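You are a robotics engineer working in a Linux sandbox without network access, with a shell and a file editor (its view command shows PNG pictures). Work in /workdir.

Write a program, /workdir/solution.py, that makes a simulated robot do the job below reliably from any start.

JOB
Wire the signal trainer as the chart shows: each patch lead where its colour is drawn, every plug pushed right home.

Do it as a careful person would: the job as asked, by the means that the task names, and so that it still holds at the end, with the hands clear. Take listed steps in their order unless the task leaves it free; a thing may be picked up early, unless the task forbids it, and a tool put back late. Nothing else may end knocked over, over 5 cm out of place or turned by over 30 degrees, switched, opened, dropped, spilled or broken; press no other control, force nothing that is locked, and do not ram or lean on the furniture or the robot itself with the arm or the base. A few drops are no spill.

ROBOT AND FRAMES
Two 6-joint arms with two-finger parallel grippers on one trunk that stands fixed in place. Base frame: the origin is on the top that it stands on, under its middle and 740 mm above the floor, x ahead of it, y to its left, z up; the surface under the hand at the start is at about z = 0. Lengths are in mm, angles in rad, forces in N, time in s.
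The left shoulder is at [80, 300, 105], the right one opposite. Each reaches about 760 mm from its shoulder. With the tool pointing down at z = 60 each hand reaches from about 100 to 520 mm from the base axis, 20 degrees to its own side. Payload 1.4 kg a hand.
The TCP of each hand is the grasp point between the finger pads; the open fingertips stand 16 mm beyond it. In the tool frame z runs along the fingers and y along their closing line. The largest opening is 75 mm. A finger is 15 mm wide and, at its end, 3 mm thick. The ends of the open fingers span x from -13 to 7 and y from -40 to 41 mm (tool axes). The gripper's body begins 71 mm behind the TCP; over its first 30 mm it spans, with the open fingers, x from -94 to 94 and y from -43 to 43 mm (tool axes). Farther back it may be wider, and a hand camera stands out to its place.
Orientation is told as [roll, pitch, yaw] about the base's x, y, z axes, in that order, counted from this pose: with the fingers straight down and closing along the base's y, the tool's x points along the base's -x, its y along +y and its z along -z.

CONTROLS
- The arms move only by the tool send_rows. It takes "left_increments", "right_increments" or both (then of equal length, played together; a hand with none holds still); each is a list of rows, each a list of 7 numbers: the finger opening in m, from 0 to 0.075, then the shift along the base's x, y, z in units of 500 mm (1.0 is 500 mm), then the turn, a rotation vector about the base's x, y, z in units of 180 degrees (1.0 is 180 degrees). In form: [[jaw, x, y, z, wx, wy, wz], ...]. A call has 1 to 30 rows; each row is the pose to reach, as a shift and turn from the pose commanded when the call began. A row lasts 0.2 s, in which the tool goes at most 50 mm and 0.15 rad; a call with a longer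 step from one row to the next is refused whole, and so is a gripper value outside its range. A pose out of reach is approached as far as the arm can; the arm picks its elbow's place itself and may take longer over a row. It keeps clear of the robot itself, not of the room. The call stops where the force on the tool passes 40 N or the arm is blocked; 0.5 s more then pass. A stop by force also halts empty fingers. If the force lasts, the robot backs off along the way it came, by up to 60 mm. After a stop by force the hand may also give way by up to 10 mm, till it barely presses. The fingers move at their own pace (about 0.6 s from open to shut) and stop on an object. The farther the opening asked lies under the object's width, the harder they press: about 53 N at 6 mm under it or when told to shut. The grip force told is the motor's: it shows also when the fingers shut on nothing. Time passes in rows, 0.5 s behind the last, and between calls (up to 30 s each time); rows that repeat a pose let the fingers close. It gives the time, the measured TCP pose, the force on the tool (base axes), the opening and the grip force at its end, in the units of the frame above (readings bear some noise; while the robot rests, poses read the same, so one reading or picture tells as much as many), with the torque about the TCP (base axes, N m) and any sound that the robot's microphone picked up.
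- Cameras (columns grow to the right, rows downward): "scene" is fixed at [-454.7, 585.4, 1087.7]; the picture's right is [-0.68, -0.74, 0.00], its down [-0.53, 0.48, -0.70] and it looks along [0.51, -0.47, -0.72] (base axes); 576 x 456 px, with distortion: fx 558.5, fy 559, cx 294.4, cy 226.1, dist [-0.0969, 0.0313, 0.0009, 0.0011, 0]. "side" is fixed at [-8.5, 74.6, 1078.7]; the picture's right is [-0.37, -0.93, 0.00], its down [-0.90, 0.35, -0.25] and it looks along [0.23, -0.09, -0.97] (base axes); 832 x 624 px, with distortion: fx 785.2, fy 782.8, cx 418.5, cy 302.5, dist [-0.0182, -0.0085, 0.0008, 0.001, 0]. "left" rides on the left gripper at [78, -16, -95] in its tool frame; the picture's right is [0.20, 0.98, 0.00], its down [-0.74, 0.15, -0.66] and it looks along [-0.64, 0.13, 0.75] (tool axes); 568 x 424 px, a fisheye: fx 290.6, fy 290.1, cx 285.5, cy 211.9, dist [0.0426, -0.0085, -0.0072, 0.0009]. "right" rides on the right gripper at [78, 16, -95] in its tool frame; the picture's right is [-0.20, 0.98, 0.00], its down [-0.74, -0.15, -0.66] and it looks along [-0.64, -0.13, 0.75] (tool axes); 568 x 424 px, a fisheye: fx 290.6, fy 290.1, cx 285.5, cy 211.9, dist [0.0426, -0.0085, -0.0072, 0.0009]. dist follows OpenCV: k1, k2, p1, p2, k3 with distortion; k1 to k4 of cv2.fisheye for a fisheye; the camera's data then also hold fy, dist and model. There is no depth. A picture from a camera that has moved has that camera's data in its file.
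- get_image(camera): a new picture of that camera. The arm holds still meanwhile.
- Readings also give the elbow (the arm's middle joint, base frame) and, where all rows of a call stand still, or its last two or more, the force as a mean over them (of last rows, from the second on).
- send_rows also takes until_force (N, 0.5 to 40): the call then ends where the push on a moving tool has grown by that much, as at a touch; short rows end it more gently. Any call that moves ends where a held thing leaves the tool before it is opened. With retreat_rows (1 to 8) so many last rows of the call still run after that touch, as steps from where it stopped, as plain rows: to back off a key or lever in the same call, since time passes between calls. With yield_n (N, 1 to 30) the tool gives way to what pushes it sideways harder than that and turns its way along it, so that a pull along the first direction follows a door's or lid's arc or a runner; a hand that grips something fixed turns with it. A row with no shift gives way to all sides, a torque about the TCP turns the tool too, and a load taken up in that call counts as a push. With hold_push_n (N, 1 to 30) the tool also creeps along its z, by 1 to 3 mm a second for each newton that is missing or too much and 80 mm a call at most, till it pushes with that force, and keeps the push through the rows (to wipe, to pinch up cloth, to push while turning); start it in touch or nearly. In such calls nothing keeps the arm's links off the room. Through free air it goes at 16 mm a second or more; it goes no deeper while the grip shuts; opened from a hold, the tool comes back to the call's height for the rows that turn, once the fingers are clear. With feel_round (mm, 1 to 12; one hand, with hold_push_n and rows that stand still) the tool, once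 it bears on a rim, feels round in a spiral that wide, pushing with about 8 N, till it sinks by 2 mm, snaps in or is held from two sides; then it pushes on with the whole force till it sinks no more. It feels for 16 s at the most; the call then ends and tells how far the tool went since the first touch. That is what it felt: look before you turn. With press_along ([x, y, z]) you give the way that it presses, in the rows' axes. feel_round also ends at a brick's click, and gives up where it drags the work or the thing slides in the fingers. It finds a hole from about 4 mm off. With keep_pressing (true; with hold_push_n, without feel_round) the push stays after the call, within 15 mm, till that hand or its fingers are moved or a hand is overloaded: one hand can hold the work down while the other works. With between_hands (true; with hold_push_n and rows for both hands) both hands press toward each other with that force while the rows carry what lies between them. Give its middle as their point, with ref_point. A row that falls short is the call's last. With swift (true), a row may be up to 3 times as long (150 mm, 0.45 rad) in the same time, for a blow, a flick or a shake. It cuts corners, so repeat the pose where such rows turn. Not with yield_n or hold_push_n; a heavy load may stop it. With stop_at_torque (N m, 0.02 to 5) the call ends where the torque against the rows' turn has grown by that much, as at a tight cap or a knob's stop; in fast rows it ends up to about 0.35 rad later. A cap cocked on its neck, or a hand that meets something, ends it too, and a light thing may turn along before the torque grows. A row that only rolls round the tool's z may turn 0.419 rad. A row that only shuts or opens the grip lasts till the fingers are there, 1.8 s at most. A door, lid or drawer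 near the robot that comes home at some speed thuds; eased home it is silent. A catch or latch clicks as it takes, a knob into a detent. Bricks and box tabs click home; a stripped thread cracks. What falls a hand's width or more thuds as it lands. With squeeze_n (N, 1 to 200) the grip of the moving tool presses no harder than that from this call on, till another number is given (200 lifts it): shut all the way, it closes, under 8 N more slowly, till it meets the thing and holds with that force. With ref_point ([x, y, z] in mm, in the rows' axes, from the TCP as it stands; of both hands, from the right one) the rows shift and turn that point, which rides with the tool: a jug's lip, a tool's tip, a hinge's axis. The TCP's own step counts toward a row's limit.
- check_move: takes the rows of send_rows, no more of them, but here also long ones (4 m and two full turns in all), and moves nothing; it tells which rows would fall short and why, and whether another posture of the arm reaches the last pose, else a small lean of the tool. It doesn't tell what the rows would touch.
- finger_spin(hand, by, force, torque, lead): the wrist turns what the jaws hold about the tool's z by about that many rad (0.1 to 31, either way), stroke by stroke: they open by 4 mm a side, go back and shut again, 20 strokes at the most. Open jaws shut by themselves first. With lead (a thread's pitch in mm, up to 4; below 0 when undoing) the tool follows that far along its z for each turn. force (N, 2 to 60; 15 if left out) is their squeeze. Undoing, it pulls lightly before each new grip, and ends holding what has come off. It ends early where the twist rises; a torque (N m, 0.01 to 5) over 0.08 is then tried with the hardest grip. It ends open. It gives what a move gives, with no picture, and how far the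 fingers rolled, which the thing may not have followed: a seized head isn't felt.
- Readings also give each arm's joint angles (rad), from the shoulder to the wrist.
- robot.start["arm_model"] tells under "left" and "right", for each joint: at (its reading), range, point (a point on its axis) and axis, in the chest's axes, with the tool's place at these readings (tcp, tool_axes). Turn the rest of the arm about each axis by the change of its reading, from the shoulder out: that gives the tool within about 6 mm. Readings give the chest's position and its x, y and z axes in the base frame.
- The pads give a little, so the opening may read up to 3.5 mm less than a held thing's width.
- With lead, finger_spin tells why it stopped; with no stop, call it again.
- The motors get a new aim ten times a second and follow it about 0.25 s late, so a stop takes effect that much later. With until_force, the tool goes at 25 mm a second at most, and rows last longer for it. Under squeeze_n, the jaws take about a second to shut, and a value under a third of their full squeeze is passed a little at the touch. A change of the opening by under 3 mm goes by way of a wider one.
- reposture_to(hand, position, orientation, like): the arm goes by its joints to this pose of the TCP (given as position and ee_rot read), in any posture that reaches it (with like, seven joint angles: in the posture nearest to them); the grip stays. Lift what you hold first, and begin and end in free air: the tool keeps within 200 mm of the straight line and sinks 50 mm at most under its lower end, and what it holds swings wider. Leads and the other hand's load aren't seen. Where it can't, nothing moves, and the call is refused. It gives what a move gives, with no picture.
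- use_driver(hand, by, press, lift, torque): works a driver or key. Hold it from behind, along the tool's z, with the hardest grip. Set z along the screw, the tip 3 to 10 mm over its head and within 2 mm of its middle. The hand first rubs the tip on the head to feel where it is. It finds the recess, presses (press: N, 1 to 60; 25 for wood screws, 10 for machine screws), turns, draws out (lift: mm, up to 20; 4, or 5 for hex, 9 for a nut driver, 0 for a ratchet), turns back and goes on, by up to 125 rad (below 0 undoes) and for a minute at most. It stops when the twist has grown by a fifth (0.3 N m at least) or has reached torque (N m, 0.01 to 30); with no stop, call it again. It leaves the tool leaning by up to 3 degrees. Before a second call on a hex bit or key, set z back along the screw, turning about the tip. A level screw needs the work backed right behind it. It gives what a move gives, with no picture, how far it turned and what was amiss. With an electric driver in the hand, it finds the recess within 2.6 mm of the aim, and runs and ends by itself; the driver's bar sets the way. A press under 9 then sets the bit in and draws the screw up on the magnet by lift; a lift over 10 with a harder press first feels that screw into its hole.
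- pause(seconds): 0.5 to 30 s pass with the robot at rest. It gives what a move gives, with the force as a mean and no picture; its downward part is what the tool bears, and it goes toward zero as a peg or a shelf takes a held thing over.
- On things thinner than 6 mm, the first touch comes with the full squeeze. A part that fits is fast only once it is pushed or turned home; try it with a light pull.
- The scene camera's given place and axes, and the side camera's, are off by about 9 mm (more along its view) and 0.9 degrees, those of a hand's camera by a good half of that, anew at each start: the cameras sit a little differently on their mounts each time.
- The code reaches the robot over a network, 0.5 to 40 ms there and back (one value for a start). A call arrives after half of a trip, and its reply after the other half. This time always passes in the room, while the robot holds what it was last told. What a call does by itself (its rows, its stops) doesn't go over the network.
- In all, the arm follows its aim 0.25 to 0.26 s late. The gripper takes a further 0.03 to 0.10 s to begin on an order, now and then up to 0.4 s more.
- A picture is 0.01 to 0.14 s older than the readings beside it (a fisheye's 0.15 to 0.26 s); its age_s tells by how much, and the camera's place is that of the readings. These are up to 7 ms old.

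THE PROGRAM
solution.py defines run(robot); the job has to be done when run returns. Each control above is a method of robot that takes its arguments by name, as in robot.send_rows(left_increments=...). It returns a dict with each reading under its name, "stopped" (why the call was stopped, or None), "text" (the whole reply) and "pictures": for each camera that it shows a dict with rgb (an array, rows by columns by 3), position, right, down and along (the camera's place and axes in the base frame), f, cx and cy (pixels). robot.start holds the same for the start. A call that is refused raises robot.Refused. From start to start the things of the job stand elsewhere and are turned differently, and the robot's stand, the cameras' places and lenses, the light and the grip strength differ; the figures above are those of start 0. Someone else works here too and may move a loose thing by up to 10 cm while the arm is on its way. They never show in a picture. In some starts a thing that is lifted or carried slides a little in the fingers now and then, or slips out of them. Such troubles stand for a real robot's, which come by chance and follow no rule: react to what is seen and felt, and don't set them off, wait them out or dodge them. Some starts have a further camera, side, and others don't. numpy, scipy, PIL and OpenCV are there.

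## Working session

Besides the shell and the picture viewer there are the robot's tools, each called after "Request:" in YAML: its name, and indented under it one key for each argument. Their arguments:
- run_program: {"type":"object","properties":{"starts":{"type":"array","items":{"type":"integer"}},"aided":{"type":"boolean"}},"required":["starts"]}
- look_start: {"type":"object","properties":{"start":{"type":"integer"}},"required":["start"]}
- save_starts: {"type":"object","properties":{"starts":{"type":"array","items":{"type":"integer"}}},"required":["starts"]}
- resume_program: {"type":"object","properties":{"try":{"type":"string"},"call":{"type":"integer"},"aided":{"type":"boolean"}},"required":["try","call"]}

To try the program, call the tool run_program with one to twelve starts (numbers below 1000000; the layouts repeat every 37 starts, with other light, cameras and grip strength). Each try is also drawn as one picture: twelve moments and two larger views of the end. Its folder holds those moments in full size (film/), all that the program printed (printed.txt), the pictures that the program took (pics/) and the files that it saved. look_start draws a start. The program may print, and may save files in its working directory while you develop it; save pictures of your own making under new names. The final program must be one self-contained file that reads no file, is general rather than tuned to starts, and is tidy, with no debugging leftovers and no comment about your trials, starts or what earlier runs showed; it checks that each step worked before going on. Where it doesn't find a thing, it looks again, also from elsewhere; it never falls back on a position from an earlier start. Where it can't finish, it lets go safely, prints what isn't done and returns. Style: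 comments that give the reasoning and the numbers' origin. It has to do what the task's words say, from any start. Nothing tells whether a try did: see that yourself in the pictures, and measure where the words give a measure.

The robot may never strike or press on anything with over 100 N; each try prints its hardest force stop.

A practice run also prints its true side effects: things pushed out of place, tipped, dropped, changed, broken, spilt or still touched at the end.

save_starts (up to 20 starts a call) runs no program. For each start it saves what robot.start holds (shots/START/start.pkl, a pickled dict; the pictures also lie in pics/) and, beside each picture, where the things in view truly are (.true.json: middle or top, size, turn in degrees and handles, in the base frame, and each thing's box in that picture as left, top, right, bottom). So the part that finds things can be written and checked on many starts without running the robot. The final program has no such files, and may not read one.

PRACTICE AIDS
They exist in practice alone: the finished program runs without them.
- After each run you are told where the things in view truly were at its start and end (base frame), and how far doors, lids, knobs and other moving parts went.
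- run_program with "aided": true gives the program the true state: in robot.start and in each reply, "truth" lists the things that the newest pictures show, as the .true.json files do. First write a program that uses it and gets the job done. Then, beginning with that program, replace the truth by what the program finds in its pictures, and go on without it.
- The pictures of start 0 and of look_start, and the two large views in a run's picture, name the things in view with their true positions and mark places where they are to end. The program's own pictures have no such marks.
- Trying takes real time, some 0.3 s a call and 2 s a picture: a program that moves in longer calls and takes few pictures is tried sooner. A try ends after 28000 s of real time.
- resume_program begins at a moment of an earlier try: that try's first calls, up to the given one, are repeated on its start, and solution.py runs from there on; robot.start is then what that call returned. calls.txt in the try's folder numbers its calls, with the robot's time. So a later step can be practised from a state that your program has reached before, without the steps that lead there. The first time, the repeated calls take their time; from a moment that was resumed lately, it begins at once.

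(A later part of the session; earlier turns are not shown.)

```bash
cd /workdir && cat src/d_plug.py && cat dev.py
```

```text
# ---------------------------------------------------------------- seeing plugs

# A plug's frame lies in the middle of its square body, x toward the pin's tip.
HALF_BODY = np.array([13., 6., 6.])
ROUNDING = 1.5
TIP = 30.
# Shares of red, green and blue under white balance, and how far from them a pixel may lie.
HUES = {'red': ((.66, .18, .16), .36), 'yellow': ((.485, .40, .115), .26),
        'blue': ((.175, .29, .535), .22), 'green': ((.215, .49, .295), .16),
        'white': ((.333, .333, .333), .055), 'black': ((.333, .333, .333), .15)}
GREYS = 'black', 'white'
TABLE_HUE = np.array([.30, .366, .334])


def smooth(image, sigma):
    return cv2.GaussianBlur(image, (0, 0), sigma)


def ramp(x, zero, one):
    return np.clip((x - zero) / (one - zero), 0, 1)


def colour_layers(view, colour):
    """Layers: how well a pixel fits a lead's colour, then its shade and two hue measures."""
    rgb = smooth(view.rgb.astype(np.float32), .6) / view.arm.white.astype(np.float32) + 1.5
    hue, shade = rgb / rgb.sum(-1, keepdims=True), np.log(rgb.mean(-1))
    centre, reach = HUES[colour]
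    fits = ramp(norm(hue - centre), reach, .3 * reach)
    if colour in GREYS:
        # Shade is judged against the table nearby, which evens out shadows and exposure.
        table = (norm(hue - TABLE_HUE) < .022)[::4, ::4].astype(np.float32)
        usual = (shade[::4, ::4] * table).sum() / table.sum() if table.sum() > 200 else np.percentile(shade, 85) - .5
        level = (smooth(shade[::4, ::4] * table, 5) + .02 * usual) / (smooth(table, 5) + .02)
        above = shade - cv2.resize(level, shade.shape[::-1])
        if colour == 'white':
            fits = fits * ramp(above, -.25, .2)
        else:                           # a deep shadow is as dark as the plug, but it is still green
            grey = ramp(hue[..., 1], TABLE_HUE[1], 1 / 3)
            fits = fits * ramp(above, 0, -.4) * ramp(grey - .55 * above, .6, 1.05)
    return np.dstack([fits, shade / .4, (hue[..., 1] - hue[..., 0]) / .066,
                      (hue[..., 1] - hue[..., 2]) / .1]).astype(np.float32)


class Clutter:
    """Tells for points of the table or the panel how plainly a lead covers them in all of some views."""

    def __init__(self, bench, views):
        self.bench, self.maps = bench, []
        for view in views:
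            fits = np.array([colour_layers(view, colour)[..., 0] for colour in HUES]) * view.sight
            self.maps.append((view, np.dstack([fits.max(0), fits[:4].max(0)])))     # the panel is white and black

    def __call__(self, points):
        floor = self.bench.floor(points)
        points = points * [1, 1, 0] + (floor[..., None] + 6) * UP
        covered = np.min([ramp(sample(fits, view.project(points)), .3, .7) for view, fits in self.maps], 0)
        return np.where(floor > 0, covered[..., 1], covered[..., 0])


def plug_axes(x):
    """x: middle (3), bearing of the pin, its dip, roll about it."""
    return turn(2, x[..., 3]) @ turn(1, x[..., 4]) @ turn(0, x[..., 5])


def plug_fit(view, layers, middle, axes, blur, shows=lambda points: 1.):
    """(support, length) of the outlines of plugs at many poses: support / length is 1 at best.

    The outline of the body and the sleeve behind it must part the lead's colour from other
    colours; the bare pin must differ from what lies beside it and beyond its tip. Only what
    `shows` past the fingers counts.
    """
    ray = unit(middle - view.t)[:, None]
    edges = inv(axes)
    across = np.cross(ray, edges)
    seen, across = norm(across), unit(across)
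    corner = (np.sign(across @ axes) * (1 - np.eye(3)) * (HALF_BODY - ROUNDING)) @ edges + ROUNDING * across
    which = [0] * 5 + [1, 1, 2, 2]
    along = edges[:, which] * np.array([-10, -5, 0, 5, 10, -3.3, 3.3, -3.3, 3.3])[:, None]
    axis, side = edges[:, :1], across[:, :1]
    along = np.concatenate([along, axis * np.array([-16., -19.5, -25.])[:, None]], 1)
    rim = np.concatenate([corner[:, which], side * np.array([3.7, 2.8, 1.8])[:, None]], 1)
    out = across[:, which + [0] * 3]
    depth = np.minimum(blur, np.r_[[9.] * 9, 3.7, 2.8, 1.8])[:, None]
    points = middle[:, None] + np.array([[along + s * (rim + d * out) for s in (1, -1)] for d in (-depth, blur)])
    inside, outside = sample(layers, view.project(points))[..., 0]
    weight = seen[:, which + [0] * 3] * np.r_[[5.] * 9, 3, 3, 3] * shows(points[0]) * np.ones_like(inside)
    support, length = ((inside - outside) * weight).sum((0, 2)), weight.sum((0, 2))

    onward = np.cross(side, ray)
    pin = axis * np.array([19., 22.5, 26., TIP - 1])[:, None]
    pin[:, 3:] -= onward * (blur - .6)
    beyond = axis * (TIP - 1) + onward * (blur + 1)
    points = np.concatenate([pin - .7 * side, pin + .7 * side, pin - (2.5 + blur) * side,
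                             pin + (2.5 + blur) * side, beyond], 1)
    f = sample(layers, view.project(middle[:, None] + points))[..., 1:]
    f, beyond = f[:, :16].reshape(-1, 4, 4, 3), f[:, 16]

    def differs(a, b):
        return np.tanh(norm(a - b))
    stands_out = (np.minimum(differs(f[:, :2], f[:, 2:3]), differs(f[:, :2], f[:, 3:])).mean(1)
                  * ramp(norm(f[:, :2, :, 1:]).mean(1), 2., 1.))
    ends = np.minimum(differs(beyond, f[:, 2, 3]), differs(beyond, f[:, 3, 3]))
    # Seen from behind, the body hides the pin's root, or all of it.
    clear = (np.array([19., 22.5, 26., TIP - 1]) - HALF_BODY[0]) * seen[:, :1] - 6 * (ray * axis).sum(-1)
    weight = np.array([6., 6., 6., 12.]) * ramp(clear, 0, 1.5) * shows(middle[:, None] + pin)
    return support + (stands_out * weight).sum(1) - ends * weight[:, 3], length + weight.sum(1)


def reversed_by(view, layers, middle, axis):
    """0 to 1: how much more plainly a cable runs on from the plug's tip than from its rear."""
    ray = unit(middle - view.t)
    side = unit(np.cross(ray, axis))
    angle = np.arange(-60, 61, 10)[:, None, None] * DEG
    along, across = (np.cos(a) * np.cross(side, ray) + np.sin(a) * side for a in (angle, angle + np.pi / 2))
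    line = TIP * axis + along * np.array([4., 8, 12, 16])[:, None]
    on, left, right = (sample(layers, view.project(middle + np.array([line + d * across, -line - d * across])))[..., 0]
                       for d in (0, 4, -4))
    tip, rear = (on - np.maximum(left, right)).mean(-1).max(-1)
    return np.clip(tip - rear, 0, 1)


def optimise(score, x, spread, rounds=14, size=240):
    """Cross-entropy search; score(population, blur) is asked with ever sharper outlines."""
    random = np.random.default_rng(0)
    shape = np.diag(spread)
    for blur in np.geomspace(2.5, .7, rounds):
        population = x + random.standard_normal((size, len(x))) @ shape
        best = population[np.argsort(-score(population, blur))[:size // 8]]
        cov = .7 * (best - x).T @ (best - x) / len(best) + .3 * shape.T @ shape
        x, shape = best.mean(0), np.linalg.cholesky(cov + 1e-12 * np.eye(len(x))).T
    return x


def resting_height(x):
    """Height of a plug's middle over the surface on which its body or its pin rests."""
    down = plug_axes(x)[..., 2, :]
    return np.maximum(abs(down) @ (HALF_BODY - ROUNDING) + ROUNDING, 2 - (TIP - 1) * down[..., 0])


def fit_plug(sights, x, floor, freedom):
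    """Refines a plug's pose x in (view, layers) pairs; returns it and its worst fit in them.

    With `freedom` near 0 the plug lies flat at the height `floor`; at 1 its cable may have
    tipped it up, rolled it or lifted it off.
    """
    def fits(population, blur):
        return np.array([plug_fit(v, layers, population[:, :3], plug_axes(population), blur)
                         for v, layers in sights])

    def score(population, blur):
        support, length = np.swapaxes(fits(population, blur), 0, 1)
        lifted = population[:, 2] - floor - resting_height(population)
        return ((support - .3 * length).sum(0) - 4 * np.log1p((lifted / 2) ** 2) - 3 * np.minimum(lifted + 2, 0) ** 2
                - 2 * ((population[:, 4:] / freedom / [.3, .45]) ** 2).sum(1))
    best = optimise(score, x, [2.5, 2.5, 1 + 2 * freedom, .2, .2 * freedom, .3 * freedom], rounds=16)
    support, length = fits(best[None], 1.5)[..., 0].T
    backward = np.mean([reversed_by(*sight, best[:3], plug_axes(best)[:, 0]) for sight in sights])
    return best, (support / length).min() - .35 * backward


def plug_candidates(view, layers, middles):
    """The few poses, at these middles and of any heading, that best fit a flat plug."""
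    i, angle = combos(np.arange(len(middles)), np.arange(24) * np.pi / 12)
    poses = np.c_[middles[i], angle, np.zeros((len(i), 2))]
    fits = np.concatenate([np.divide(*plug_fit(view, layers, part[:, :3], plug_axes(part), 2.5))
                           for part in np.array_split(poses, len(poses) // 4000 + 1)])
    chosen = []
    while len(chosen) < 8 and fits.max() > .25:
        chosen.append(poses[fits.argmax()])
        fits[(norm(poses[:, :3] - chosen[-1][:3]) < 14) & (np.cos(angle - chosen[-1][3]) > 0)] = 0
    return chosen


# How far a plug may stand proud of its socket (mm), and how it may be turned in it.
RISES, TWISTS = np.arange(-1, 7.1, .25), np.arange(0, 90, 5) * DEG
COLLAR_HEIGHT = 1.3
PROUD = 1.4                         # a plug that is home measures up to 1 mm, one on a cable 1.8 to 3.5


def seat_fit(view, layers, socket, colour):
    """How plainly a plug's lower edge shows over the socket's collar, for each twist and rise.

    The view is told in the trainer's frame, with the layers of all colours. Whatever its colour,
    the collar is darker than the plug, in whose shadow it lies. From 28 to 55 degrees above the
    panel, this tells the rise to 0.5 mm; other views count for nothing.
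    """
    others = [layers[c][..., 0] for c in ('red', 'green', 'yellow', 'blue') if c != colour and c[0] != COLLARS[socket]]
    layers = np.dstack([layers[colour][..., :2], (1 - np.max(others, 0)) * view.sight])
    ray = unit(SOCKETS[socket] - view.t)
    face = (TWISTS[:, None] + np.arange(4) * np.pi / 2)[:, None, :, None]
    out, along = heading(face), heading(face + np.pi / 2)
    below = unit(np.cross(along, ray))
    below *= np.sign((below * (out - UP)).sum(-1, keepdims=True))
    edge = (SOCKETS[socket] + (6 - ROUNDING) * out + np.linspace(-3.6, 3.6, 7)[:, None] * along + ROUNDING * below
            + (COLLAR_HEIGHT + ROUNDING + RISES)[:, None, None, None] * UP)
    below = below * max(.6, 1.2 * norm(SOCKETS[socket] - view.t) / view.focal[0])
    body, inside, outside = (sample(layers, view.project(p)) for p in (edge + 4 * UP, edge - below, edge + below))
    weight = ramp(-out @ unit(ray * [1, 1, 0]), .3, 1) * body[..., 0] * outside[..., 2]
    telling = ramp(abs(np.arcsin(-ray[2]) - 41 * DEG), 18 * DEG, 12 * DEG) * (norm(SOCKETS[socket] - view.t) < 280)
    return (np.tanh(np.maximum(inside - outside, 0)[..., 1]) * weight).mean(-1).sum(-1) * telling


def standing(view, layers, socket):
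    """How plainly a plug stands in a socket: over 0.7 in a free view, under 0.5 if the socket is bare."""
    points = SOCKETS[socket] + np.array([[0, 2, 4], [16, 20, 24]])[..., None, None] * UP + 3 * heading(np.arange(6) * np.pi / 3)
    return sample(layers, view.project(points))[..., 0].mean((1, 2)).min()


def seat_of(fit, twist):
    """(plainness, twist, rise) of the best fit; a plug seldom turns from the twist it was left at."""
    fit = fit * (.7 + .3 * np.cos(4 * (TWISTS - twist)))[:, None]
    i, j = np.unravel_index(fit.argmax(), fit.shape)
    return fit[i, j], TWISTS[i], RISES[j]
import glob,pickle,os,json,time
for _f in sorted(glob.glob('/workdir/src/*.py')): exec(compile(open(_f).read(),_f,'exec'))
np.set_printoptions(precision=1,suppress=True,linewidth=170)
from mont import mont
class Fake:
    def __init__(s,start): s.start=start
def draw_box(im,view,m,A,k=1,o=(0,0),col=(255,0,255)):
    P=lambda p:tuple(np.round(((view.project(m+A@np.array(p,float))-o+.5)*k-.5)*16).astype(int).tolist())
    for a in(-1,1):
        for b in(-1,1):
            for p,q in(((-13,6*a,6*b),(13,6*a,6*b)),((13*a,-6,6*b),(13*a,6,6*b)),((13*a,6*b,-6),(13*a,6*b,6))): cv2.line(im,P(p),P(q),col,1,cv2.LINE_AA,4)
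    cv2.circle(im,P((TIP,0,0)),24,col,-1,cv2.LINE_AA,4)
def crop(view,uv,k=3,r=45):
    o=np.round(uv).astype(int)-r; im=cv2.warpAffine(view.rgb,np.array([[1.,0,-o[0]],[0,1,-o[1]]]),(2*r,2*r)); return cv2.resize(im,None,fx=k,fy=k,interpolation=cv2.INTER_CUBIC),o
def crop_box(view,m,A,k=3,r=45):
    im,o=crop(view,view.project(m+A[:,0]*6),k,r); draw_box(im,view,m,A,k,o); return im[...,::-1]
class Counted:
    """counts calls so that checkpoints can be resumed"""
    def __init__(s,robot,n=0): s._r=robot; s.n=n; s.start=robot.start; s.Refused=robot.Refused; s.truth=None; s.t=0
    def __getattr__(s,k):
        f=getattr(s._r,k)
        def g(**kw):
            s.n+=1; t0=time.time(); r=f(**kw); DBG.spent[int(k=='get_image')]+=time.time()-t0
            if 'truth' in r and r['truth']: s.truth=r['truth']
            s.t=r.get('time',s.t)
            if r.get('stopped'): DBG.say('   STOP',r['stopped'][:80])
            for key in r:
                if 'sound' in key or 'heard' in key or 'reach' in key: DBG.say('   ',key,str(r[key])[:90])
            return r
        return g
def slim(v):
    w=copy.copy(v); w.picture=None; w.hand=v.arm.hand; w.white=v.arm.white; w.cam=v.arm.camera(); w.arm=None; w.sight=None; w.rgb=cv2.imencode('.png',v.rgb)[1]; return w
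def unslim(w):
    v=copy.copy(w); v.rgb=cv2.imdecode(w.rgb,1)
    class A: white=w.white; camera=staticmethod(lambda:w.cam)
    v.arm=A; v.sight=open_sight(v); return v
class DBG:
    robot=None; read=[]; gauge={}; spent=np.zeros(2); t0=time.time()
    @staticmethod
    def begin(robot): DBG.robot=Counted(robot); return DBG.robot
    @staticmethod
    def say(*a):
        if DBG.robot: print(f'[{DBG.robot.n}]',*[round(float(x),2) if isinstance(x,(float,np.floating)) else x for x in a],file=open('log.txt','a'),flush=True)
    @staticmethod
    def record(*a):
        if DBG.robot: pickle.dump((DBG.robot.n,)+a,open('data.pkl','ab'))
    @staticmethod
    def look(W,v):
        v.call=DBG.robot.n; v.truth=DBG.robot.truth; DBG.record('view',slim(v),W.bench.t,W.bench.yaw,W.bench.chart,dict(W.bench.seated))
    @staticmethod
    def check(W,tag):
        if W.robot.t>CAP or open('log.txt').read().count('] BUG')>2 or W.robot.t>600 and not W.bench.seated: DBG.say('== CAP',len(W.bench.seated)); raise Cap()
        r=W.robot; W.robot=None; keep=W.recent; W.recent=collections.deque(maxlen=10)
        for a in W.arms: a.robot=None
        import gzip
        pickle.dump((W,r.n),gzip.open(f'ck_{r.n}.pkl','wb',1)); DBG.say('CHECKPOINT',tag,'t',r.t,'wall',time.time()-DBG.t0,'moves,pics',DBG.spent,'cpu',time.process_time()); W.robot=r; W.recent=keep
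        for a in W.arms: a.robot=r
    @staticmethod
    def load(robot,f):
        import gzip
        W,n=pickle.load(gzip.open(f,'rb')); DBG.robot=W.robot=Counted(robot,n)
        for a in W.arms: a.robot=W.robot
        return upgrade(W)
    @staticmethod
    def plug(colour,near):
        T=[t for t in DBG.robot.truth or [] if t['name']==colour+' banana plug']
        if T: t=min(T,key=lambda t:norm(near-t['centre'])); return np.array(t['centre']),t['tilt'],t['yaw']
    @staticmethod
    def plugs(W,view,colour,found):
        if not DBG.robot or view.t is None: return
        fresh=getattr(view,'call',-1)==DBG.robot.n
        if fresh: DBG.say('plugs',colour,*[show(W,f) for f in found if f[0]>.35])
        for i,(q,x,sure,*_) in enumerate(found):
            q=[q]
            if fresh and q[0]>.4: cv2.imwrite(f'close_{DBG.robot.n:03d}_{i}.png',crop_box(view,x[:3],plug_axes(x),2,55))
            t=DBG.plug(colour,x[:3]) if fresh and q[0]>.75 else None
            if t and norm(t[0]-x[:3])<30: DBG.gauge[view.arm.hand]=(x[:3]+4.5*plug_axes(x)[:,0]-t[0])*[1,1,0]
    @staticmethod
    def snap(W,arm):
        arm.send([arm.q+arm.lag],touching=True,hold=0) if 0 else None
        v=W.look(arm); DBG.say('snap')
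    @staticmethod
    def box(view,pose,tag):
        if DBG.robot: cv2.imwrite(f'{tag}_{DBG.robot.n:03d}.png',crop_box(view,pose[:3],plug_axes(pose),2,55))
    @staticmethod
    def outside(W):
        for k in ('side','scene'):
            if k in W.robot.start['pictures']: W.robot.get_image(camera=k)
        DBG.say('outside')
    shots=0
    @staticmethod
    def snag(W,arm,left,legs):
        DBG.say('== SNAG',left,legs,arm.stopped or '',((abs(arm.aim-arm.q)-PLAY)*1e3).round(),'tcp',W.bench.local(arm.pose[0]).round(),'F',arm.force)
        if DBG.shots<8: DBG.shots+=1; DBG.outside(W)
    @staticmethod
    def setback(W,e):
        if not isinstance(e,Setback): DBG.say('BUG',traceback.format_exc()[-900:])
        DBG.say('SETBACK',e); DBG.outside(W)
    @staticmethod
    def stuck(W,arm,mouth):
        v=W.look(arm); t=DBG.plug(W.colour,mouth); DBG.say('STUCK',t and (t[0][2],t[1]))
        cv2.imwrite(f'stuck_{DBG.robot.n:03d}.png',crop(v,v.project(mouth+8*UP),2,60)[0][...,::-1])
    @staticmethod
    def grip(W,arm):
        v=W.look(arm); T=true_grip(arm,W.colour,arm.held[3]); F=lambda g:'%s %.0f'%(g[:3],g[3]/DEG)
        DBG.say('taken',F(arm.held),*(['truth',F(T)] if T is not None else [])); DBG.record('taken',W.colour,arm.held,T)
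    @staticmethod
    def held(W,arm,view,colour,before,lens,sc):
        g=arm.held; T=true_grip(arm,colour,g[3])
        F=lambda g:'%s %.0f'%(g[:3],g[3]/DEG)
        DBG.say('held',F(before),'->',F(g),'sc %.0f far %.0f@%.0f'%sc,'w',arm.width,*(['truth',F(T)] if T is not None else []))
        DBG.record('held',colour,before,g,T)
        cv2.imwrite(f'held_{DBG.robot.n:03d}.png',crop_box(lens,*held_plug(g),2,55))
    @staticmethod
    def sight(W,view,loc,socket,mouth):
        arm=view.arm; t,M=arm.camera(); R=loc.R@M.T; p=loc.t-R@t; tip=p+R@(PAD if arm.held is None else held_tip(arm.held))
        DBG.say('sight',socket,'tip-hole',tip-SOCKETS[socket],'mouth-kin',mouth-W.bench.world(SOCKETS[socket]))
    @staticmethod
    def home(W,arm,colour,socket):
        if not DBG.robot.truth: return
        v=W.look(arm); loc=W.print.register(v.within(W.bench.t,W.bench.R))
        if loc is None: DBG.say('home: no print'); return
        t,M=arm.camera(); R=loc.R@M.T; p=loc.t-R@t; u=-UP@R; m=(SOCKETS[socket]+13*UP-p)@R; g=np.r_[m,np.arctan2(u[0],u[2])]
        DBG.say('HOME grip',m,round(g[3]/DEG),'side',round(u[1]/DEG),'tip err',held_tip(arm.held)-m-TIP*u)
        DBG.record('home',colour,g)
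        cv2.imwrite(f'home_{DBG.robot.n:03d}.png',crop_box(v.at(t,M),*held_plug(g),2,55))
def true_grip(arm,colour,near=0.):
    p,R=arm.pose; t=DBG.plug(colour,p); G=DBG.gauge.get(arm.hand)
    if t is None or G is None or norm(t[0]+G-p)>50: return None
    s=np.arange(-120,120,.25)*DEG; u=vec(np.sin(s),0,np.cos(s))@R.T; e=abs(np.degrees(np.arccos(-u[:,2]))-t[1])+.02*abs(s-near)/DEG
    i=e.argmin(); m=(t[0]+G-4.5*u[i]-p)@R
    return np.r_[m,s[i]]
def records(run):
    f=open(run+'/data.pkl','rb'); out=[]
    while True:
        try: out.append(pickle.load(f))
        except EOFError: return out
def show(W,f):
    q,x,sure,*_=f; return 'q%.2f%s %s %.0f'%(q,'!'*bool(sure),W.bench.local(x[:3]).round().astype(int),wrap(x[3]-W.bench.yaw)/DEG)+(' d%.0f r%.0f'%tuple(x[4:]/DEG) if abs(x[4:]).max()>.08 else '')
def load_ck(f):
    import gzip
    W=pickle.load(gzip.open(f,'rb'))[0]
    for a in W.arms: a.tether=None
    return upgrade(W)
Sighting.__new__.__defaults__=(0.,None)
Plan.__new__=staticmethod(lambda c,*a:tuple.__new__(c,a[:7]))

CAP=1900
class Cap(BaseException): pass
_run=run
def run(robot):
    try: _run(robot)
    except Cap: pass
import traceback
def _guard(f):
    def g(self,*a):
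        try: return f(self,*a)
        except (Setback,LookupError,ValueError): raise
        except Exception:
            DBG.say('BUG',traceback.format_exc()[-900:]); raise Setback('bug')
    return g
for _n in ('connect','rehang','reseat','examine','locate_trainer'): setattr(Job,_n,_guard(getattr(Job,_n)))
def upgrade(W):
    b=W.bench
    if not hasattr(W,'tried'):
        W.tried=collections.defaultdict(list); W.tangled=set(); W.proud=None; W.taken=None; W.recent=collections.deque(maxlen=10); W.shaken=False
        b.twists={}; W.edges=[(vec(e[0],e[1],0),e[2]) for e in b.edges]; W.place_trainer(*b.t[:2],b.yaw)
        for a in W.arms: a.kin.range[2,0]=.6
    return W
```

```bash
cd /workdir && cat seg.sh pe.py po.py ph.py pz.py; python3 sm.py 041 0 1 | cut -c1-220 | head -90
```

```text
#!/bin/bash
# usage: seg.sh run from to [exclude]
awk -F'[][]' -v a=$2 -v b=$3 '/^\[/{if($2+0>=a&&$2+0<=b)print}' /workdir/runs/$1/log.txt | grep -Ev "CHECKP|${4:-zzzz}" | tr -s ' ' | sed 's/\[ /[/g; s/\. / /g; s/\.\]/]/g' | cut -c1-140
from dev import *
import sys
# usage: pe.py run cols start[:call] ...  plan views of the panel from examination pictures
ims=[];L=[]
for a in sys.argv[3:]:
    s=a.split(':')[0]; d=f'runs/{sys.argv[1]}_start{s}'
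    R=[r for r in records(d) if r[1]=='view' and (':' not in a or r[0]<=int(a.split(':')[1])) and r[2].t[2]>230 and norm(((r[2].t-r[3])@turn(2,r[4]))[:2]-MIDDLE[:2])<190]
    r=R[-1]; v=unslim(r[2]).within(r[3],turn(2,r[4]))
    ims.append(sample(v.rgb,v.project(grid(-170,130,-210,210,1.,TOP+15)))[::-1,::-1,::-1].copy()); L.append(f'{s}:{r[0]}')
mont(ims,int(sys.argv[2]),'v/a.png',1,labels=L)
from dev import *
import sys,re
# usage: po.py run cols start:call ...  the outside pictures (side, scene) taken next after a call, about the hand
ims=[];L=[]
for a in sys.argv[3:]:
    s,n=a.split(':'); d=f'runs/{sys.argv[1]}_start{s}'
    calls=[int(m.group(1)) for m in re.finditer(r'\[(\d+)\] outside',open(d+'/log.txt').read())]
    k=[i for i,c in enumerate(calls) if c>=int(n)][0]
    r=[r for r in records(d) if r[1]=='view' and r[0]<=calls[k]][-1]
    for cam in('side','scene'):
        F=sorted(glob.glob(f'{d}/pics/*_{cam}.png'),key=lambda f:int(f.split('/')[-1].split('_')[0]))[1:]
        if not F: continue
        j=json.load(open(F[k][:-3]+'json')); j['rgb']=cv2.imread(F[k]); v=View(j); R=150 if cam=='side' else 100
        ims.append(cv2.resize(crop(v,v.project(r[2].t*[1,1,.6]),1,R)[0],(350,350),interpolation=cv2.INTER_CUBIC)); L.append(f'{s}:{calls[k]}')
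mont(ims,int(sys.argv[2]),'v/a.png',1,labels=L)
from dev import *
import sys
# usage: ph.py run cols start:from:to[:step] ... the held crops
ims=[];L=[]
for a in sys.argv[3:]:
    s,lo,hi,*st=a.split(':')
    F=sorted((int(f.split('_')[-1][:-4]),f) for f in glob.glob(f'runs/{sys.argv[1]}_start{s}/held_*.png')+glob.glob(f'runs/{sys.argv[1]}_start{s}/home_*.png'))
    for n,f in [x for x in F if int(lo)<=x[0]<=int(hi)][::int(st[0]) if st else 1]: ims.append(cv2.imread(f)); L.append(f'{s}:{n}')
mont(ims,int(sys.argv[2]),'v/a.png',1,labels=L)
from dev import *
import sys
# usage: pz.py run cols start:call[,call..]:socket ...  zoom about a socket
run,cols=sys.argv[1],int(sys.argv[2]); ims=[];L=[];C={}
for a in sys.argv[3:]:
    s,ns,k=a.split(':')
    if s not in C: C[s]={r[0]:r for r in records(f'runs/{run}_start{s}') if r[1]=='view'}
    for n in map(int,ns.split(',')):
        n=max(j for j in C[s] if j<=n); r=C[s][n]; v=unslim(r[2]).within(r[3],turn(2,r[4]))
        ims.append(crop(v,v.project(SOCKETS[int(k)]+14*UP),1.5,90)[0][...,::-1].copy() if 0 else cv2.resize(crop(v,v.project(SOCKETS[int(k)]+14*UP),2,85)[0][...,::-1].copy(),(280,280))); L.append(f'{s}:{n}')
mont(ims,cols,'v/a.png',1,labels=L)
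0: gre11R@49✓ gre2R@98✓ yel8L@157.✓ yel3L@210..✓ red10L@279✓ red0L@341✓ blu9L@395✓ blu6R@456 SNAG@469 !heldup SNAG@482+21 FORCE@561 SNAG@561+3 FORCE@572 SNAG@572+9 FORCE@604 SNAG@604+0 blu6R@637✓ bla7R@700✓ bla13R@747 !g
1: gre11R@53.✓ gre2R@112.✓ yel8L@173.✓ MV@291 yel3L@308..✓ red0L@394..✓ red10L@476✓ blu9L@537... st... st..✓ blu6R@691 SNAG@704 !heldup SNAG@716+62 blu6R@947. !? blu6R@1029✓ bla7R@1094✓ bla13R@1142✓ whi12R@1194✓ whi5R@12
{'heldup': 2, 'grip': 2, 'missed': 1, '?': 1, 'slip': 1}
```

```bash
cd /workdir && python3 sm.py 041 | cut -c1-700; ./seg.sh 041_start0 440 500 "down|plugs" | head -70
```

```text
0: gre11R@49✓ gre2R@98✓ yel8L@157.✓ yel3L@210..✓ red10L@279✓ red0L@341✓ blu9L@395✓ blu6R@456 SNAG@469 !heldup SNAG@482+21 FORCE@561 SNAG@561+3 FORCE@572 SNAG@572+9 FORCE@604 SNAG@604+0 blu6R@637✓ bla7R@700✓ bla13R@747 !grip bla13R@788.✓ whi12R@862✓ whi5R@915 !grip MV@945 !missed MV@975 whi5R@990.✓ EXAM@1144 RESEAT 10 POP st✓ RESEAT 6 POP st✓ EXAM@1280 RESEAT 10 POP st✓ RESEAT 12 POP st✓ CAP 12
1: gre11R@53.✓ gre2R@112.✓ yel8L@173.✓ MV@291 yel3L@308..✓ red0L@394..✓ red10L@476✓ blu9L@537... st... st..✓ blu6R@691 SNAG@704 !heldup SNAG@716+62 blu6R@947. !? blu6R@1029✓ bla7R@1094✓ bla13R@1142✓ whi12R@1194✓ whi5R@1247 !slip CAP 11
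5: gre11R@49.✓ gre2R@110.✓ yel8L@176✓ yel3L@219✓ red0L@266.✓ red10L@325 !noturn MV@478 red10L@494. st. st. st. st... st. st !nogo red10R@847 MV@912 red10R@985... st !turned REHANG red EXAM@1080 POP !? red10L@1128 !slip blu9L@1161✓ MV@1207 blu6R@1238✓ bla7R@1289✓ CAP 7
6: gre11R@56... st.✓ gre2R@163.✓ yel8L@243✓ yel3L@287✓ red0L@337.✓ red10L@393.. st.. st✓ blu9L@529.✓ blu6R@607 !taut blu6R@661 !slip blu6R@731 !grip REHANG blue EXAM@791 POP✓ !? MV@825 blu6R@839.✓ bla7R@907.✓ bla13R@963.✓ whi5R@1019✓ MV@1075 whi12R@1089... st... st... st !nogo CAP 11
12: gre11R@27✓ gre2R@89... st.✓ yel8R@194✓ yel3R@239.✓ red0R@314✓ red10R@363✓ blu9R@414✓ blu6R@463✓ bla7R@545.✓ PROUD black 7 POP st✓ bla13R@615✓ whi5R@680 SNAG@683+1 !heldup MV@732 whi5R@750... st... st... st !nogo MV@901 whi5R@918✓ whi12R@991 !grip MV@1095 whi12R@1111✓ EXAM@1215 DONE 12 t 1892.0
14: gre11R@28✓ gre2R@105 !grip MV@145 gre2R@164 !slip MV@227 gre2R@243✓ yel8R@291✓ yel3R@341.✓ red0R@403✓ red10R@449✓ blu9R@501. FORCE@552✓= blu6R@566✓ bla7R@622 !grip MV@663 bla7R@689..✓ bla13R@755✓ whi12R@806✓ whi5R@850✓ EXAM@948 RESEAT 9 POP st✓ EXAM@1049 DONE 12 t 1573.1
15: gre11R@29✓ gre2R@78✓ yel8R@129✓ yel3R@181..✓ red0R@268... st.✓ red10R@367✓ blu9R@421✓ blu6R@473.✓ bla7R@541✓ bla13R@591✓ whi12R@644✓ whi5R@694✓ EXAM@824 RESEAT 0 POP st✓ RESEAT 13 POP st..✓ EXAM@1010 DONE 12 t 1510.8
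17: gre11R@28✓ gre2R@77✓ yel8R@164✓ MV@209 yel3R@225.✓ red0R@287✓ red10R@334✓ blu9R@386 !down blu9R@412 !down blu9R@451 !noturn blu9R@539 SNAG@566 !heldup MV@593 blu9R@608✓ blu6R@673✓ MV@730 bla13R@746.✓ bla7R@801 SNAG@807+0.✓ FORCE@876 SNAG@876+0 whi12R@893✓ whi5R@941... st... st... st !nogo MV@1114 SNAG@1129+0 whi5R@1147... st.✓ CAP 12
20: gre11R@26✓ gre2R@76.✓ yel8R@150✓ yel3R@197 !grip MV@233 yel3R@248. st✓ red10R@347✓ red0R@408✓ blu9R@456✓ blu6R@501 SNAG@532 !heldup SNAG@542 blu6R@565✓ bla7R@620.✓ bla13R@728 !grip FORCE@750 SNAG@750+2 MV@787 bla13R@804.✓ whi12R@862✓ whi5R@907✓ EXAM@999 RESEAT 3 POP st.✓ EXAM@1094 DONE 12 t 1584.9
22: gre11R@50✓ MV@109 SNAG@125 !heldup gre2R@146✓ yel3L@199✓ MV@250 yel8L@266✓ red0L@325✓ red10L@384✓ blu9L@436.✓ blu6L@503✓ bla7R@563.✓ bla13R@624.✓ whi12R@684.✓ whi5R@743✓ EXAM@836 DONE 12 t 1290.7
23: gre11R@55✓ gre2R@104.✓ yel8L@173✓ yel3L@219✓ red0L@271... st... st !turned SNAG@376+0 red0L@393✓ red10R@452.. st. st✓ blu9L@607..✓ PROUD blue 9 POP st✓ MV@701 blu6R@743 !noway blu6R@759.✓ bla7R@819.✓ bla13R@877 bla13R@887.✓ whi12R@944✓ whi5R@991.✓ EXAM@1108 DONE 12 t 1687.7
26: gre11R@29✓ gre2R@87✓ yel8R@155✓ yel3R@199✓ red0R@249✓ red10R@296✓ blu9R@349.✓ PROUD blue 9 POP st✓ blu6R@422.✓ bla7R@487✓ bla13R@534✓ whi12R@598✓ whi5R@642✓ EXAM@771 RESEAT 0 POP st..✓ PROUD red 0 POP st✓ EXAM@895 DONE 12 t 1285.1
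{'heldup': 6, 'grip': 8, 'missed': 1, '?': 3, 'slip': 4, 'noturn': 2, 'nogo': 4, 'turned': 2, 'taut': 1, 'down': 2, 'noway': 1}
[443] plans right P 7.9/13.9 right M 0.9/8.1
[443] travel left way 0 0 to [-69.9 381.9 227.2]
[447] travel right way 135 0 to [8.4 200 86 ]
[456] plans right M 1.2/5.5
[456] == PLAN blue 6 right cost 1.24 5.53 slant -50.2 at [61.5 213.3 6.2] open 28.0 roll 0.0
[456] travel right way 0 0 to [49.6 209.5 46.8]
[458] over it [-2 -1 0.1] q 0.77 of 0.80
[463] gripped [0.2 4.6 0.3] 11.7 5.6
[465] taken [-2.7 0 16.1] -50 truth [-3.3 3 17.6] -48
[465] travel right way 135 0 to [-167.4 126 65.3]
[469] == SNAG 5 7 [-0 15 13 69 5 -5] tcp [-6 160 29] F [8.1 12.3 0.8]
[471] outside
[472] SETBACK the right arm was held up on its way
[474] outside
[475] travel right way 0 0 to [47.6 208.5 24.8]
[480] travel right way 210 80 to [-58.8 -11.4 171.2]
[482] == SNAG 7 7 [-1 16 5 68 9 -6] tcp [41 188 23] F [-2.2 -3.5 4.9]
[484] outside
[485] == UNHOOK 0
[485] travel right way 210 40 to [3.1 102.9 150 ]
[487] == SNAG 7 7 [0 68 21 94 1 -10] tcp [41 187 19] F [-1.4 -2.6 1.8]
[489] outside
[490] travel right way 210 0 to [-58.8 -11.4 171.2]
[492] == SNAG 7 7 [-4 49 -8 148 2 -3] tcp [48 203 15] F [-3.6 -8 5.5]
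[494] outside
[495] == UNHOOK 1
[495] travel right way 210 80 to [2.6 102.3 170 ]
[497] == SNAG 7 7 [-8 37 6 127 12 -9] tcp [52 193 17] F [-1.1 -1 7.9]
[499] outside
[500] travel right way 210 0 to [-58.8 -11.4 171.2]
```

```bash
cd /workdir && python3 po.py 041 4 0:469 0:482 1:704 1:716 6:607 20:532
```

```text
(no output)
```

View /workdir/v/a.png

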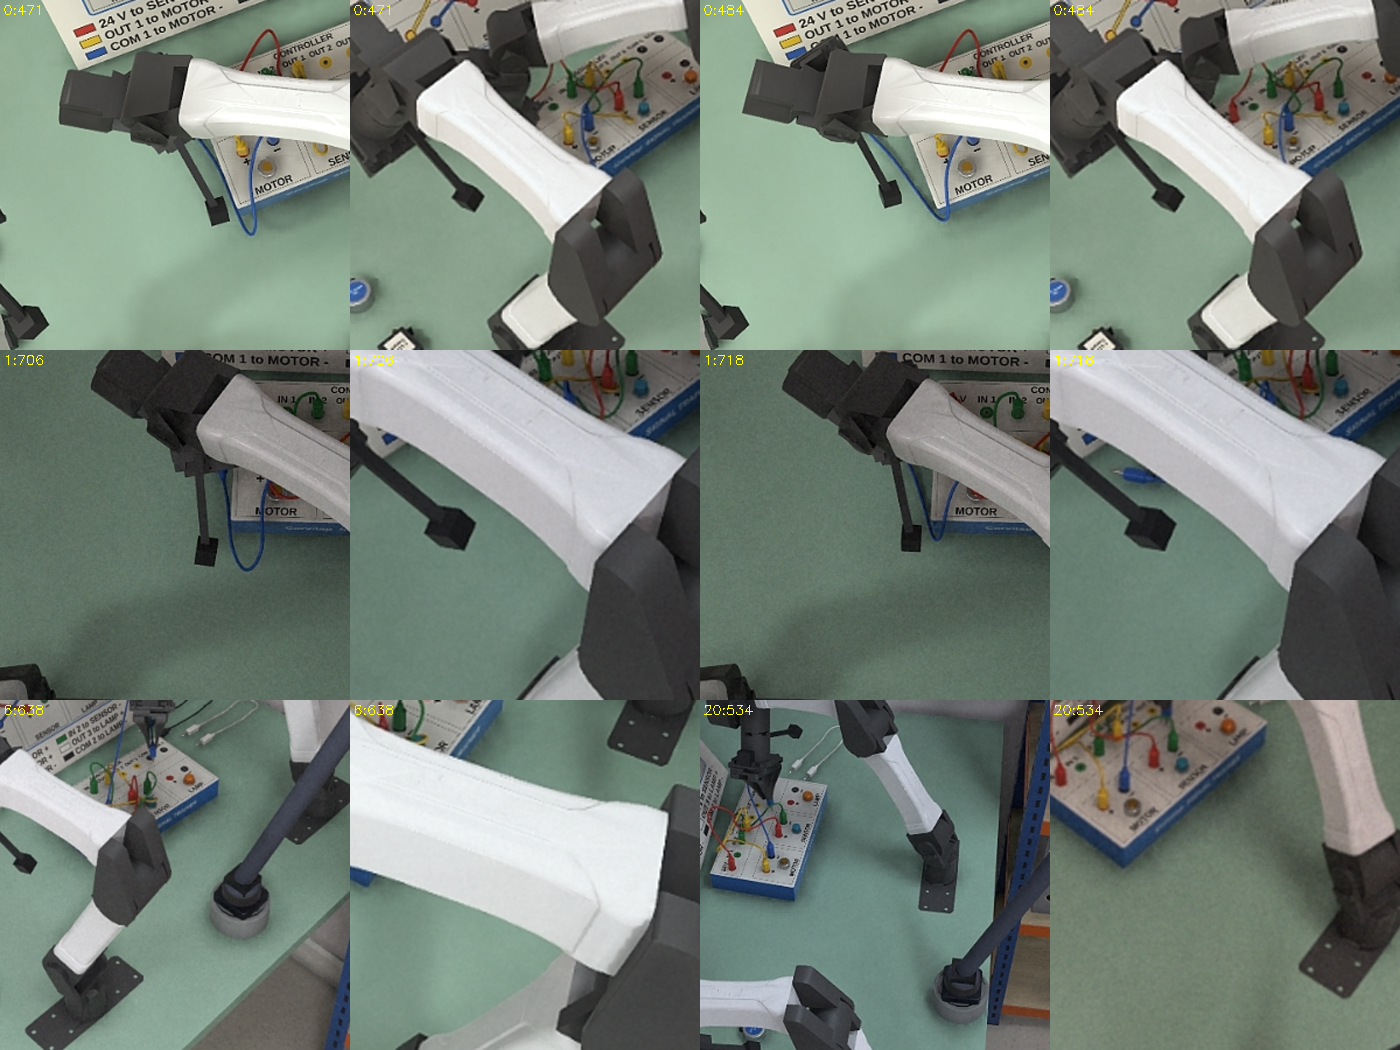

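```bash
cd /workdir && ./seg.sh 041_start0 500 640 "down|plugs|outside" | head -80; ./seg.sh 041_start1 680 800 "down|plugs|outside" | head -60
```

```text
[500] travel right way 210 0 to [-58.8 -11.4 171.2]
[502] == SNAG 7 7 [-1 23 3 130 -10 -11] tcp [49 195 16] F [1.8 2.1 5.8]
[505] == UNHOOK 2
[505] travel right spare -5 to [1.9 98.9 190 ]
[507] == SNAG 7 7 [-4 45 -10 130 12 -4] tcp [50 185 18] F [-4.7 -10.7 4.7]
[510] travel right way 210 0 to [-58.8 -11.4 171.2]
[512] == SNAG 7 7 [-4 39 -3 190 8 -6] tcp [48 197 15] F [3.2 2.1 7.5]
[515] == UNHOOK 3
[515] travel right spare -7 to [3.7 100.4 190 ]
[517] == SNAG 7 7 [-3 29 -11 106 -3 -2] tcp [48 193 18] F [-6.3 -8.9 3.3]
[518] travel right way 210 40 to [-58.8 -11.4 171.2]
[520] == SNAG 7 7 [-3 37 1 174 -6 -11] tcp [49 198 15] F [-2.2 -3.2 6.1]
[521] travel right way 165 40 to [-61.9 -6.1 171.2]
[523] == SNAG 6 6 [-4 23 9 114 -1 -8] tcp [48 195 16] F [-7 -9.6 4.2]
[524] == UNHOOK 0
[524] travel right way 210 40 to [2 98.7 150 ]
[526] == SNAG 7 7 [-9 14 8 80 -1 -10] tcp [51 183 19] F [-6.4 -11.9 0.7]
[527] travel right way 210 0 to [-61.9 -6.1 171.2]
[529] == SNAG 6 6 [0 34 20 179 -9 -9] tcp [49 190 16] F [3.9 4.1 7.3]
[530] == UNHOOK 1
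[530] travel right way 165 80 to [2.8 96.3 170 ]
[532] == SNAG 6 6 [-0 62 10 148 11 -4] tcp [51 180 19] F [-4.8 -10.3 4.6]
[533] travel right way 210 0 to [-61.9 -6.1 171.2]
[535] == SNAG 7 7 [-1 7 24 124 13 -7] tcp [47 189 17] F [-2.2 -5.8 3.1]
[536] == UNHOOK 2
[536] travel right spare -7 to [3.9 100.3 190 ]
[538] == SNAG 6 6 [-5 49 -11 147 -1 -4] tcp [50 194 18] F [-5.1 -9.6 3.5]
[539] travel right way 210 0 to [-61.9 -6.1 171.2]
[541] == SNAG 7 7 [-5 12 14 87 -3 -8] tcp [48 189 17] F [-6 -9.4 2.8]
[542] == UNHOOK 3
[542] travel right spare -5 to [1.7 95.1 190 ]
[544] == SNAG 6 6 [-2 18 31 111 -9 -6] tcp [46 187 19] F [-5 -10.5 1.6]
[545] travel right way 210 0 to [-61.9 -6.1 171.2]
[547] == SNAG 7 7 [-3 16 7 131 -4 1] tcp [47 189 17] F [-4.2 -9.9 1.3]
[548] travel right way 210 0 to [-54.1 -15.3 171.2]
[550] == SNAG 7 7 [-1 33 16 162 -12 -1] tcp [48 193 16] F [-1.1 -2.8 5.2]
[551] == UNHOOK 0
[551] travel right spare 0 to [1.1 98.4 150 ]
[553] == SNAG 7 7 [-4 48 -8 135 -3 4] tcp [46 186 19] F [-1.8 -4.3 4.8]
[554] travel right way 210 0 to [-54.1 -15.3 171.2]
[556] == SNAG 7 7 [-4 -0 44 114 -4 -7] tcp [43 192 17] F [-4.2 -9.3 2.8]
[557] == UNHOOK 1
[557] travel right way 210 40 to [0.2 96.2 170 ]
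[559] == SNAG 6 6 [-3 49 -7 141 13 -1] tcp [46 180 19] F [-3.2 -7.1 6.6]
[560] travel right way 210 0 to [-54.1 -15.3 171.2]
[561] STOP stopped in row 4 (right hand): the force on the tool passed its limit at 40 N (t
[561] == SNAG 7 7 stopped in row 4 (right hand): the force on the tool passed its limit at 40 N (the readings are from after the stop); the 
[562] == UNHOOK 2
[562] travel right spare -2 to [-1.1 93.3 190 ]
[564] == SNAG 6 6 [-6 57 16 127 12 -2] tcp [42 173 25] F [-1.2 -2.7 3.3]
[565] travel right way 210 0 to [-54.1 -15.3 171.2]
[567] == SNAG 7 7 [-4 49 15 100 -6 -9] tcp [31 165 17] F [-4.6 -9.7 2.8]
[568] == UNHOOK 3
[568] travel right spare -1 to [-5.4 87.5 178.7]
[570] == SNAG 6 6 [-2 54 -12 117 -5 -11] tcp [39 172 28] F [1 1.7 5 ]
[571] travel right way 210 0 to [-54.1 -15.3 171.2]
[572] STOP stopped in row 4 (right hand): the force on the tool passed its limit at 40 N (t
[572] == SNAG 7 7 stopped in row 4 (right hand): the force on the tool passed its limit at 40 N (the readings are from after the stop); the 
[573] travel right way 210 0 to [-58.8 -11.4 171.2]
[576] == SNAG 6 7 [-7 -13 31 148 -9 -6] tcp [22 156 23] F [-0.7 -2.7 -2.1]
[577] == UNHOOK 0
[577] travel right way 210 0 to [-10.8 80.1 150 ]
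[579] == SNAG 6 6 [13 68 51 173 0 -7] tcp [22 166 20] F [-2.9 -2.8 11.4]
[580] travel right way 210 0 to [-58.8 -11.4 171.2]
[582] == SNAG 7 7 [1 96 14 132 13 -5] tcp [13 150 13] F [0.5 5.7 17.8]
[583] == UNHOOK 1
[583] travel right way 165 0 to [-15.8 76.6 170 ]
[585] == SNAG 6 6 [2 -14 -2 99 11 -3] tcp [13 159 23] F [-2.7 -3.4 -2.5]
[586] travel right way 210 0 to [-58.8 -11.4 171.2]
[588] == SNAG 9 9 [-8 11 4 68 -4 -3] tcp [10 143 20] F [-0.2 2.9 5.8]
[589] == UNHOOK 2
[589] travel right way 165 0 to [-17.1 71.8 190 ]
[591] == SNAG 5 5 [-6 2 36 99 -3 -9] tcp [8 153 24] F [7.9 14.1 0.2]
[592] travel right way 165 0 to [-58.8 -11.4 171.2]
[594] == SNAG 7 7 [-7 40 10 -14 4 -11] tcp [6 138 22] F [7.7 17.5 -0.9]
[595] == UNHOOK 3
[595] travel right way 165 0 to [-19.2 69 190 ]
[597] == SNAG 5 5 [-8 14 16 77 -14 -12] tcp [6 144 25] F [8.6 17.7 2.9]
[598] travel right way 165 0 to [-58.8 -11.4 171.2]
[602] == SNAG 4 6 [16 16 -7 140 17 2] tcp [-5 113 136] F [5.6 9.4 3.9]
[682] travel right spare -36 to [-0.1 202.9 60.5]
[682] travel right spare -31 to [-17.2 200.9 70.7]
[682] travel right way 135 0 to [-42.8 197.9 85.9]
[691] plans right M 1.2/6.2
[691] == PLAN blue 6 right cost 1.23 6.22 slant -50.16 at [10.4 211 5.7] open 28.0 roll 0.0
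[691] travel right way 0 0 to [-1.8 206.9 46.8]
[693] over it [-0.2 1.2 -0 ] q 0.74 of 0.82
[698] gripped [0.4 2.9 0.5] 11.7 4.0
[700] taken [-2.7 0 16.7] -50 truth [-2.3 1.5 18.6] -48
[700] travel right way 140 0 to [-167.4 126 65.9]
[704] == SNAG 4 6 [-2 28 3 82 -0 -8] tcp [-59 158 36] F [5.9 10.4 0.8]
[707] SETBACK the right arm was held up on its way
[710] travel right way 0 0 to [-2 208.1 24.8]
[713] travel right spare -2 to [-120.6 5.7 190.6]
[716] == SNAG 5 6 [1 18 26 70 -7 -9] tcp [-26 160 18] F [-2.1 -1.4 -3.1]
[719] == UNHOOK 0
[719] travel right way 165 0 to [-38.2 78.7 133.1]
[721] == SNAG 5 5 [5 66 32 172 -13 -5] tcp [-20 177 19] F [-1.8 -1.5 5.7]
[724] travel right way 165 80 to [-120.6 5.7 190.6]
[726] == SNAG 6 6 [-2 64 23 90 -11 -3] tcp [-25 160 17] F [3.3 8 9.6]
[729] == UNHOOK 1
[729] travel right way 210 0 to [-29.9 89.2 170 ]
[731] == SNAG 6 6 [-6 69 8 154 10 -1] tcp [-18 175 22] F [6.9 11.5 11 ]
[734] travel right way 210 0 to [-120.6 5.7 190.6]
[736] == SNAG 6 6 [-6 65 8 95 -1 1] tcp [-23 161 17] F [4.6 9.6 10.7]
[739] == UNHOOK 2
[739] travel right spare 0 to [-28.1 88.4 190 ]
[741] == SNAG 8 8 [-2 53 25 149 -1 2] tcp [-17 176 22] F [3.1 8.6 11.1]
[744] travel right way 165 80 to [-120.6 5.7 190.6]
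[746] == SNAG 6 6 [-4 45 27 79 -4 1] tcp [-19 161 17] F [-4.5 -7.3 5.6]
[749] == UNHOOK 3
[749] travel right spare -2 to [-25.8 87.1 190 ]
[751] == SNAG 6 6 [7 53 12 142 -5 -0] tcp [-13 177 21] F [5 13.4 11.2]
[752] travel right way 210 0 to [-120.6 5.7 190.6]
[754] == SNAG 6 6 [-0 70 1 104 -7 -4] tcp [-16 161 17] F [5.6 11.4 10.1]
[755] travel right way 210 0 to [-118 -20.5 190.6]
[757] == SNAG 6 6 [-6 71 19 112 -2 -1] tcp [-13 160 19] F [1.8 3.9 8.6]
[758] == UNHOOK 0
[758] travel right way 210 0 to [-20.8 83.9 150 ]
[760] == SNAG 6 6 [3 67 8 183 -14 -6] tcp [-1 175 27] F [2 4.1 7.1]
[761] travel right way 210 0 to [-118 -20.5 190.6]
[763] == SNAG 6 6 [-4 65 7 118 -1 -9] tcp [-4 159 23] F [3.5 6.9 10.5]
[764] == UNHOOK 1
[764] travel right way 210 0 to [-24.4 82 170 ]
[766] == SNAG 6 6 [2 57 58 178 -7 -12] tcp [-9 177 15] F [3 7.5 16.1]
[767] travel right way 210 0 to [-118 -20.5 190.6]
[769] == SNAG 7 7 [2 42 56 113 -2 -2] tcp [-9 175 14] F [-5.6 -2.2 15.7]
[770] == UNHOOK 2
[770] travel right spare -3 to [-26.2 87.7 190 ]
[772] == SNAG 8 8 [-1 52 30 141 -12 -8] tcp [-10 177 13] F [-6.2 -2.6 18.7]
[773] travel right way 210 0 to [-118 -20.5 190.6]
[775] == UNHOOK 3
[775] travel right spare -2 to [-26.8 92.5 190 ]
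[777] == SNAG 6 6 [-3 75 12 141 -5 -9] tcp [-9 180 17] F [2.7 8.5 13.8]
[778] travel right way 210 0 to [-118 -20.5 190.6]
[780] == SNAG 7 7 [-2 64 18 138 -1 -5] tcp [-11 180 15] F [-3.5 -6.9 9.2]
[781] travel right way 165 40 to [-106.6 -44.1 190.6]
[783] == SNAG 6 6 [-4 57 -11 173 1 -9] tcp [-11 180 16] F [-3.4 -6.3 5.3]
[784] == UNHOOK 0
[784] travel right way 210 0 to [-26.4 90 150 ]
```

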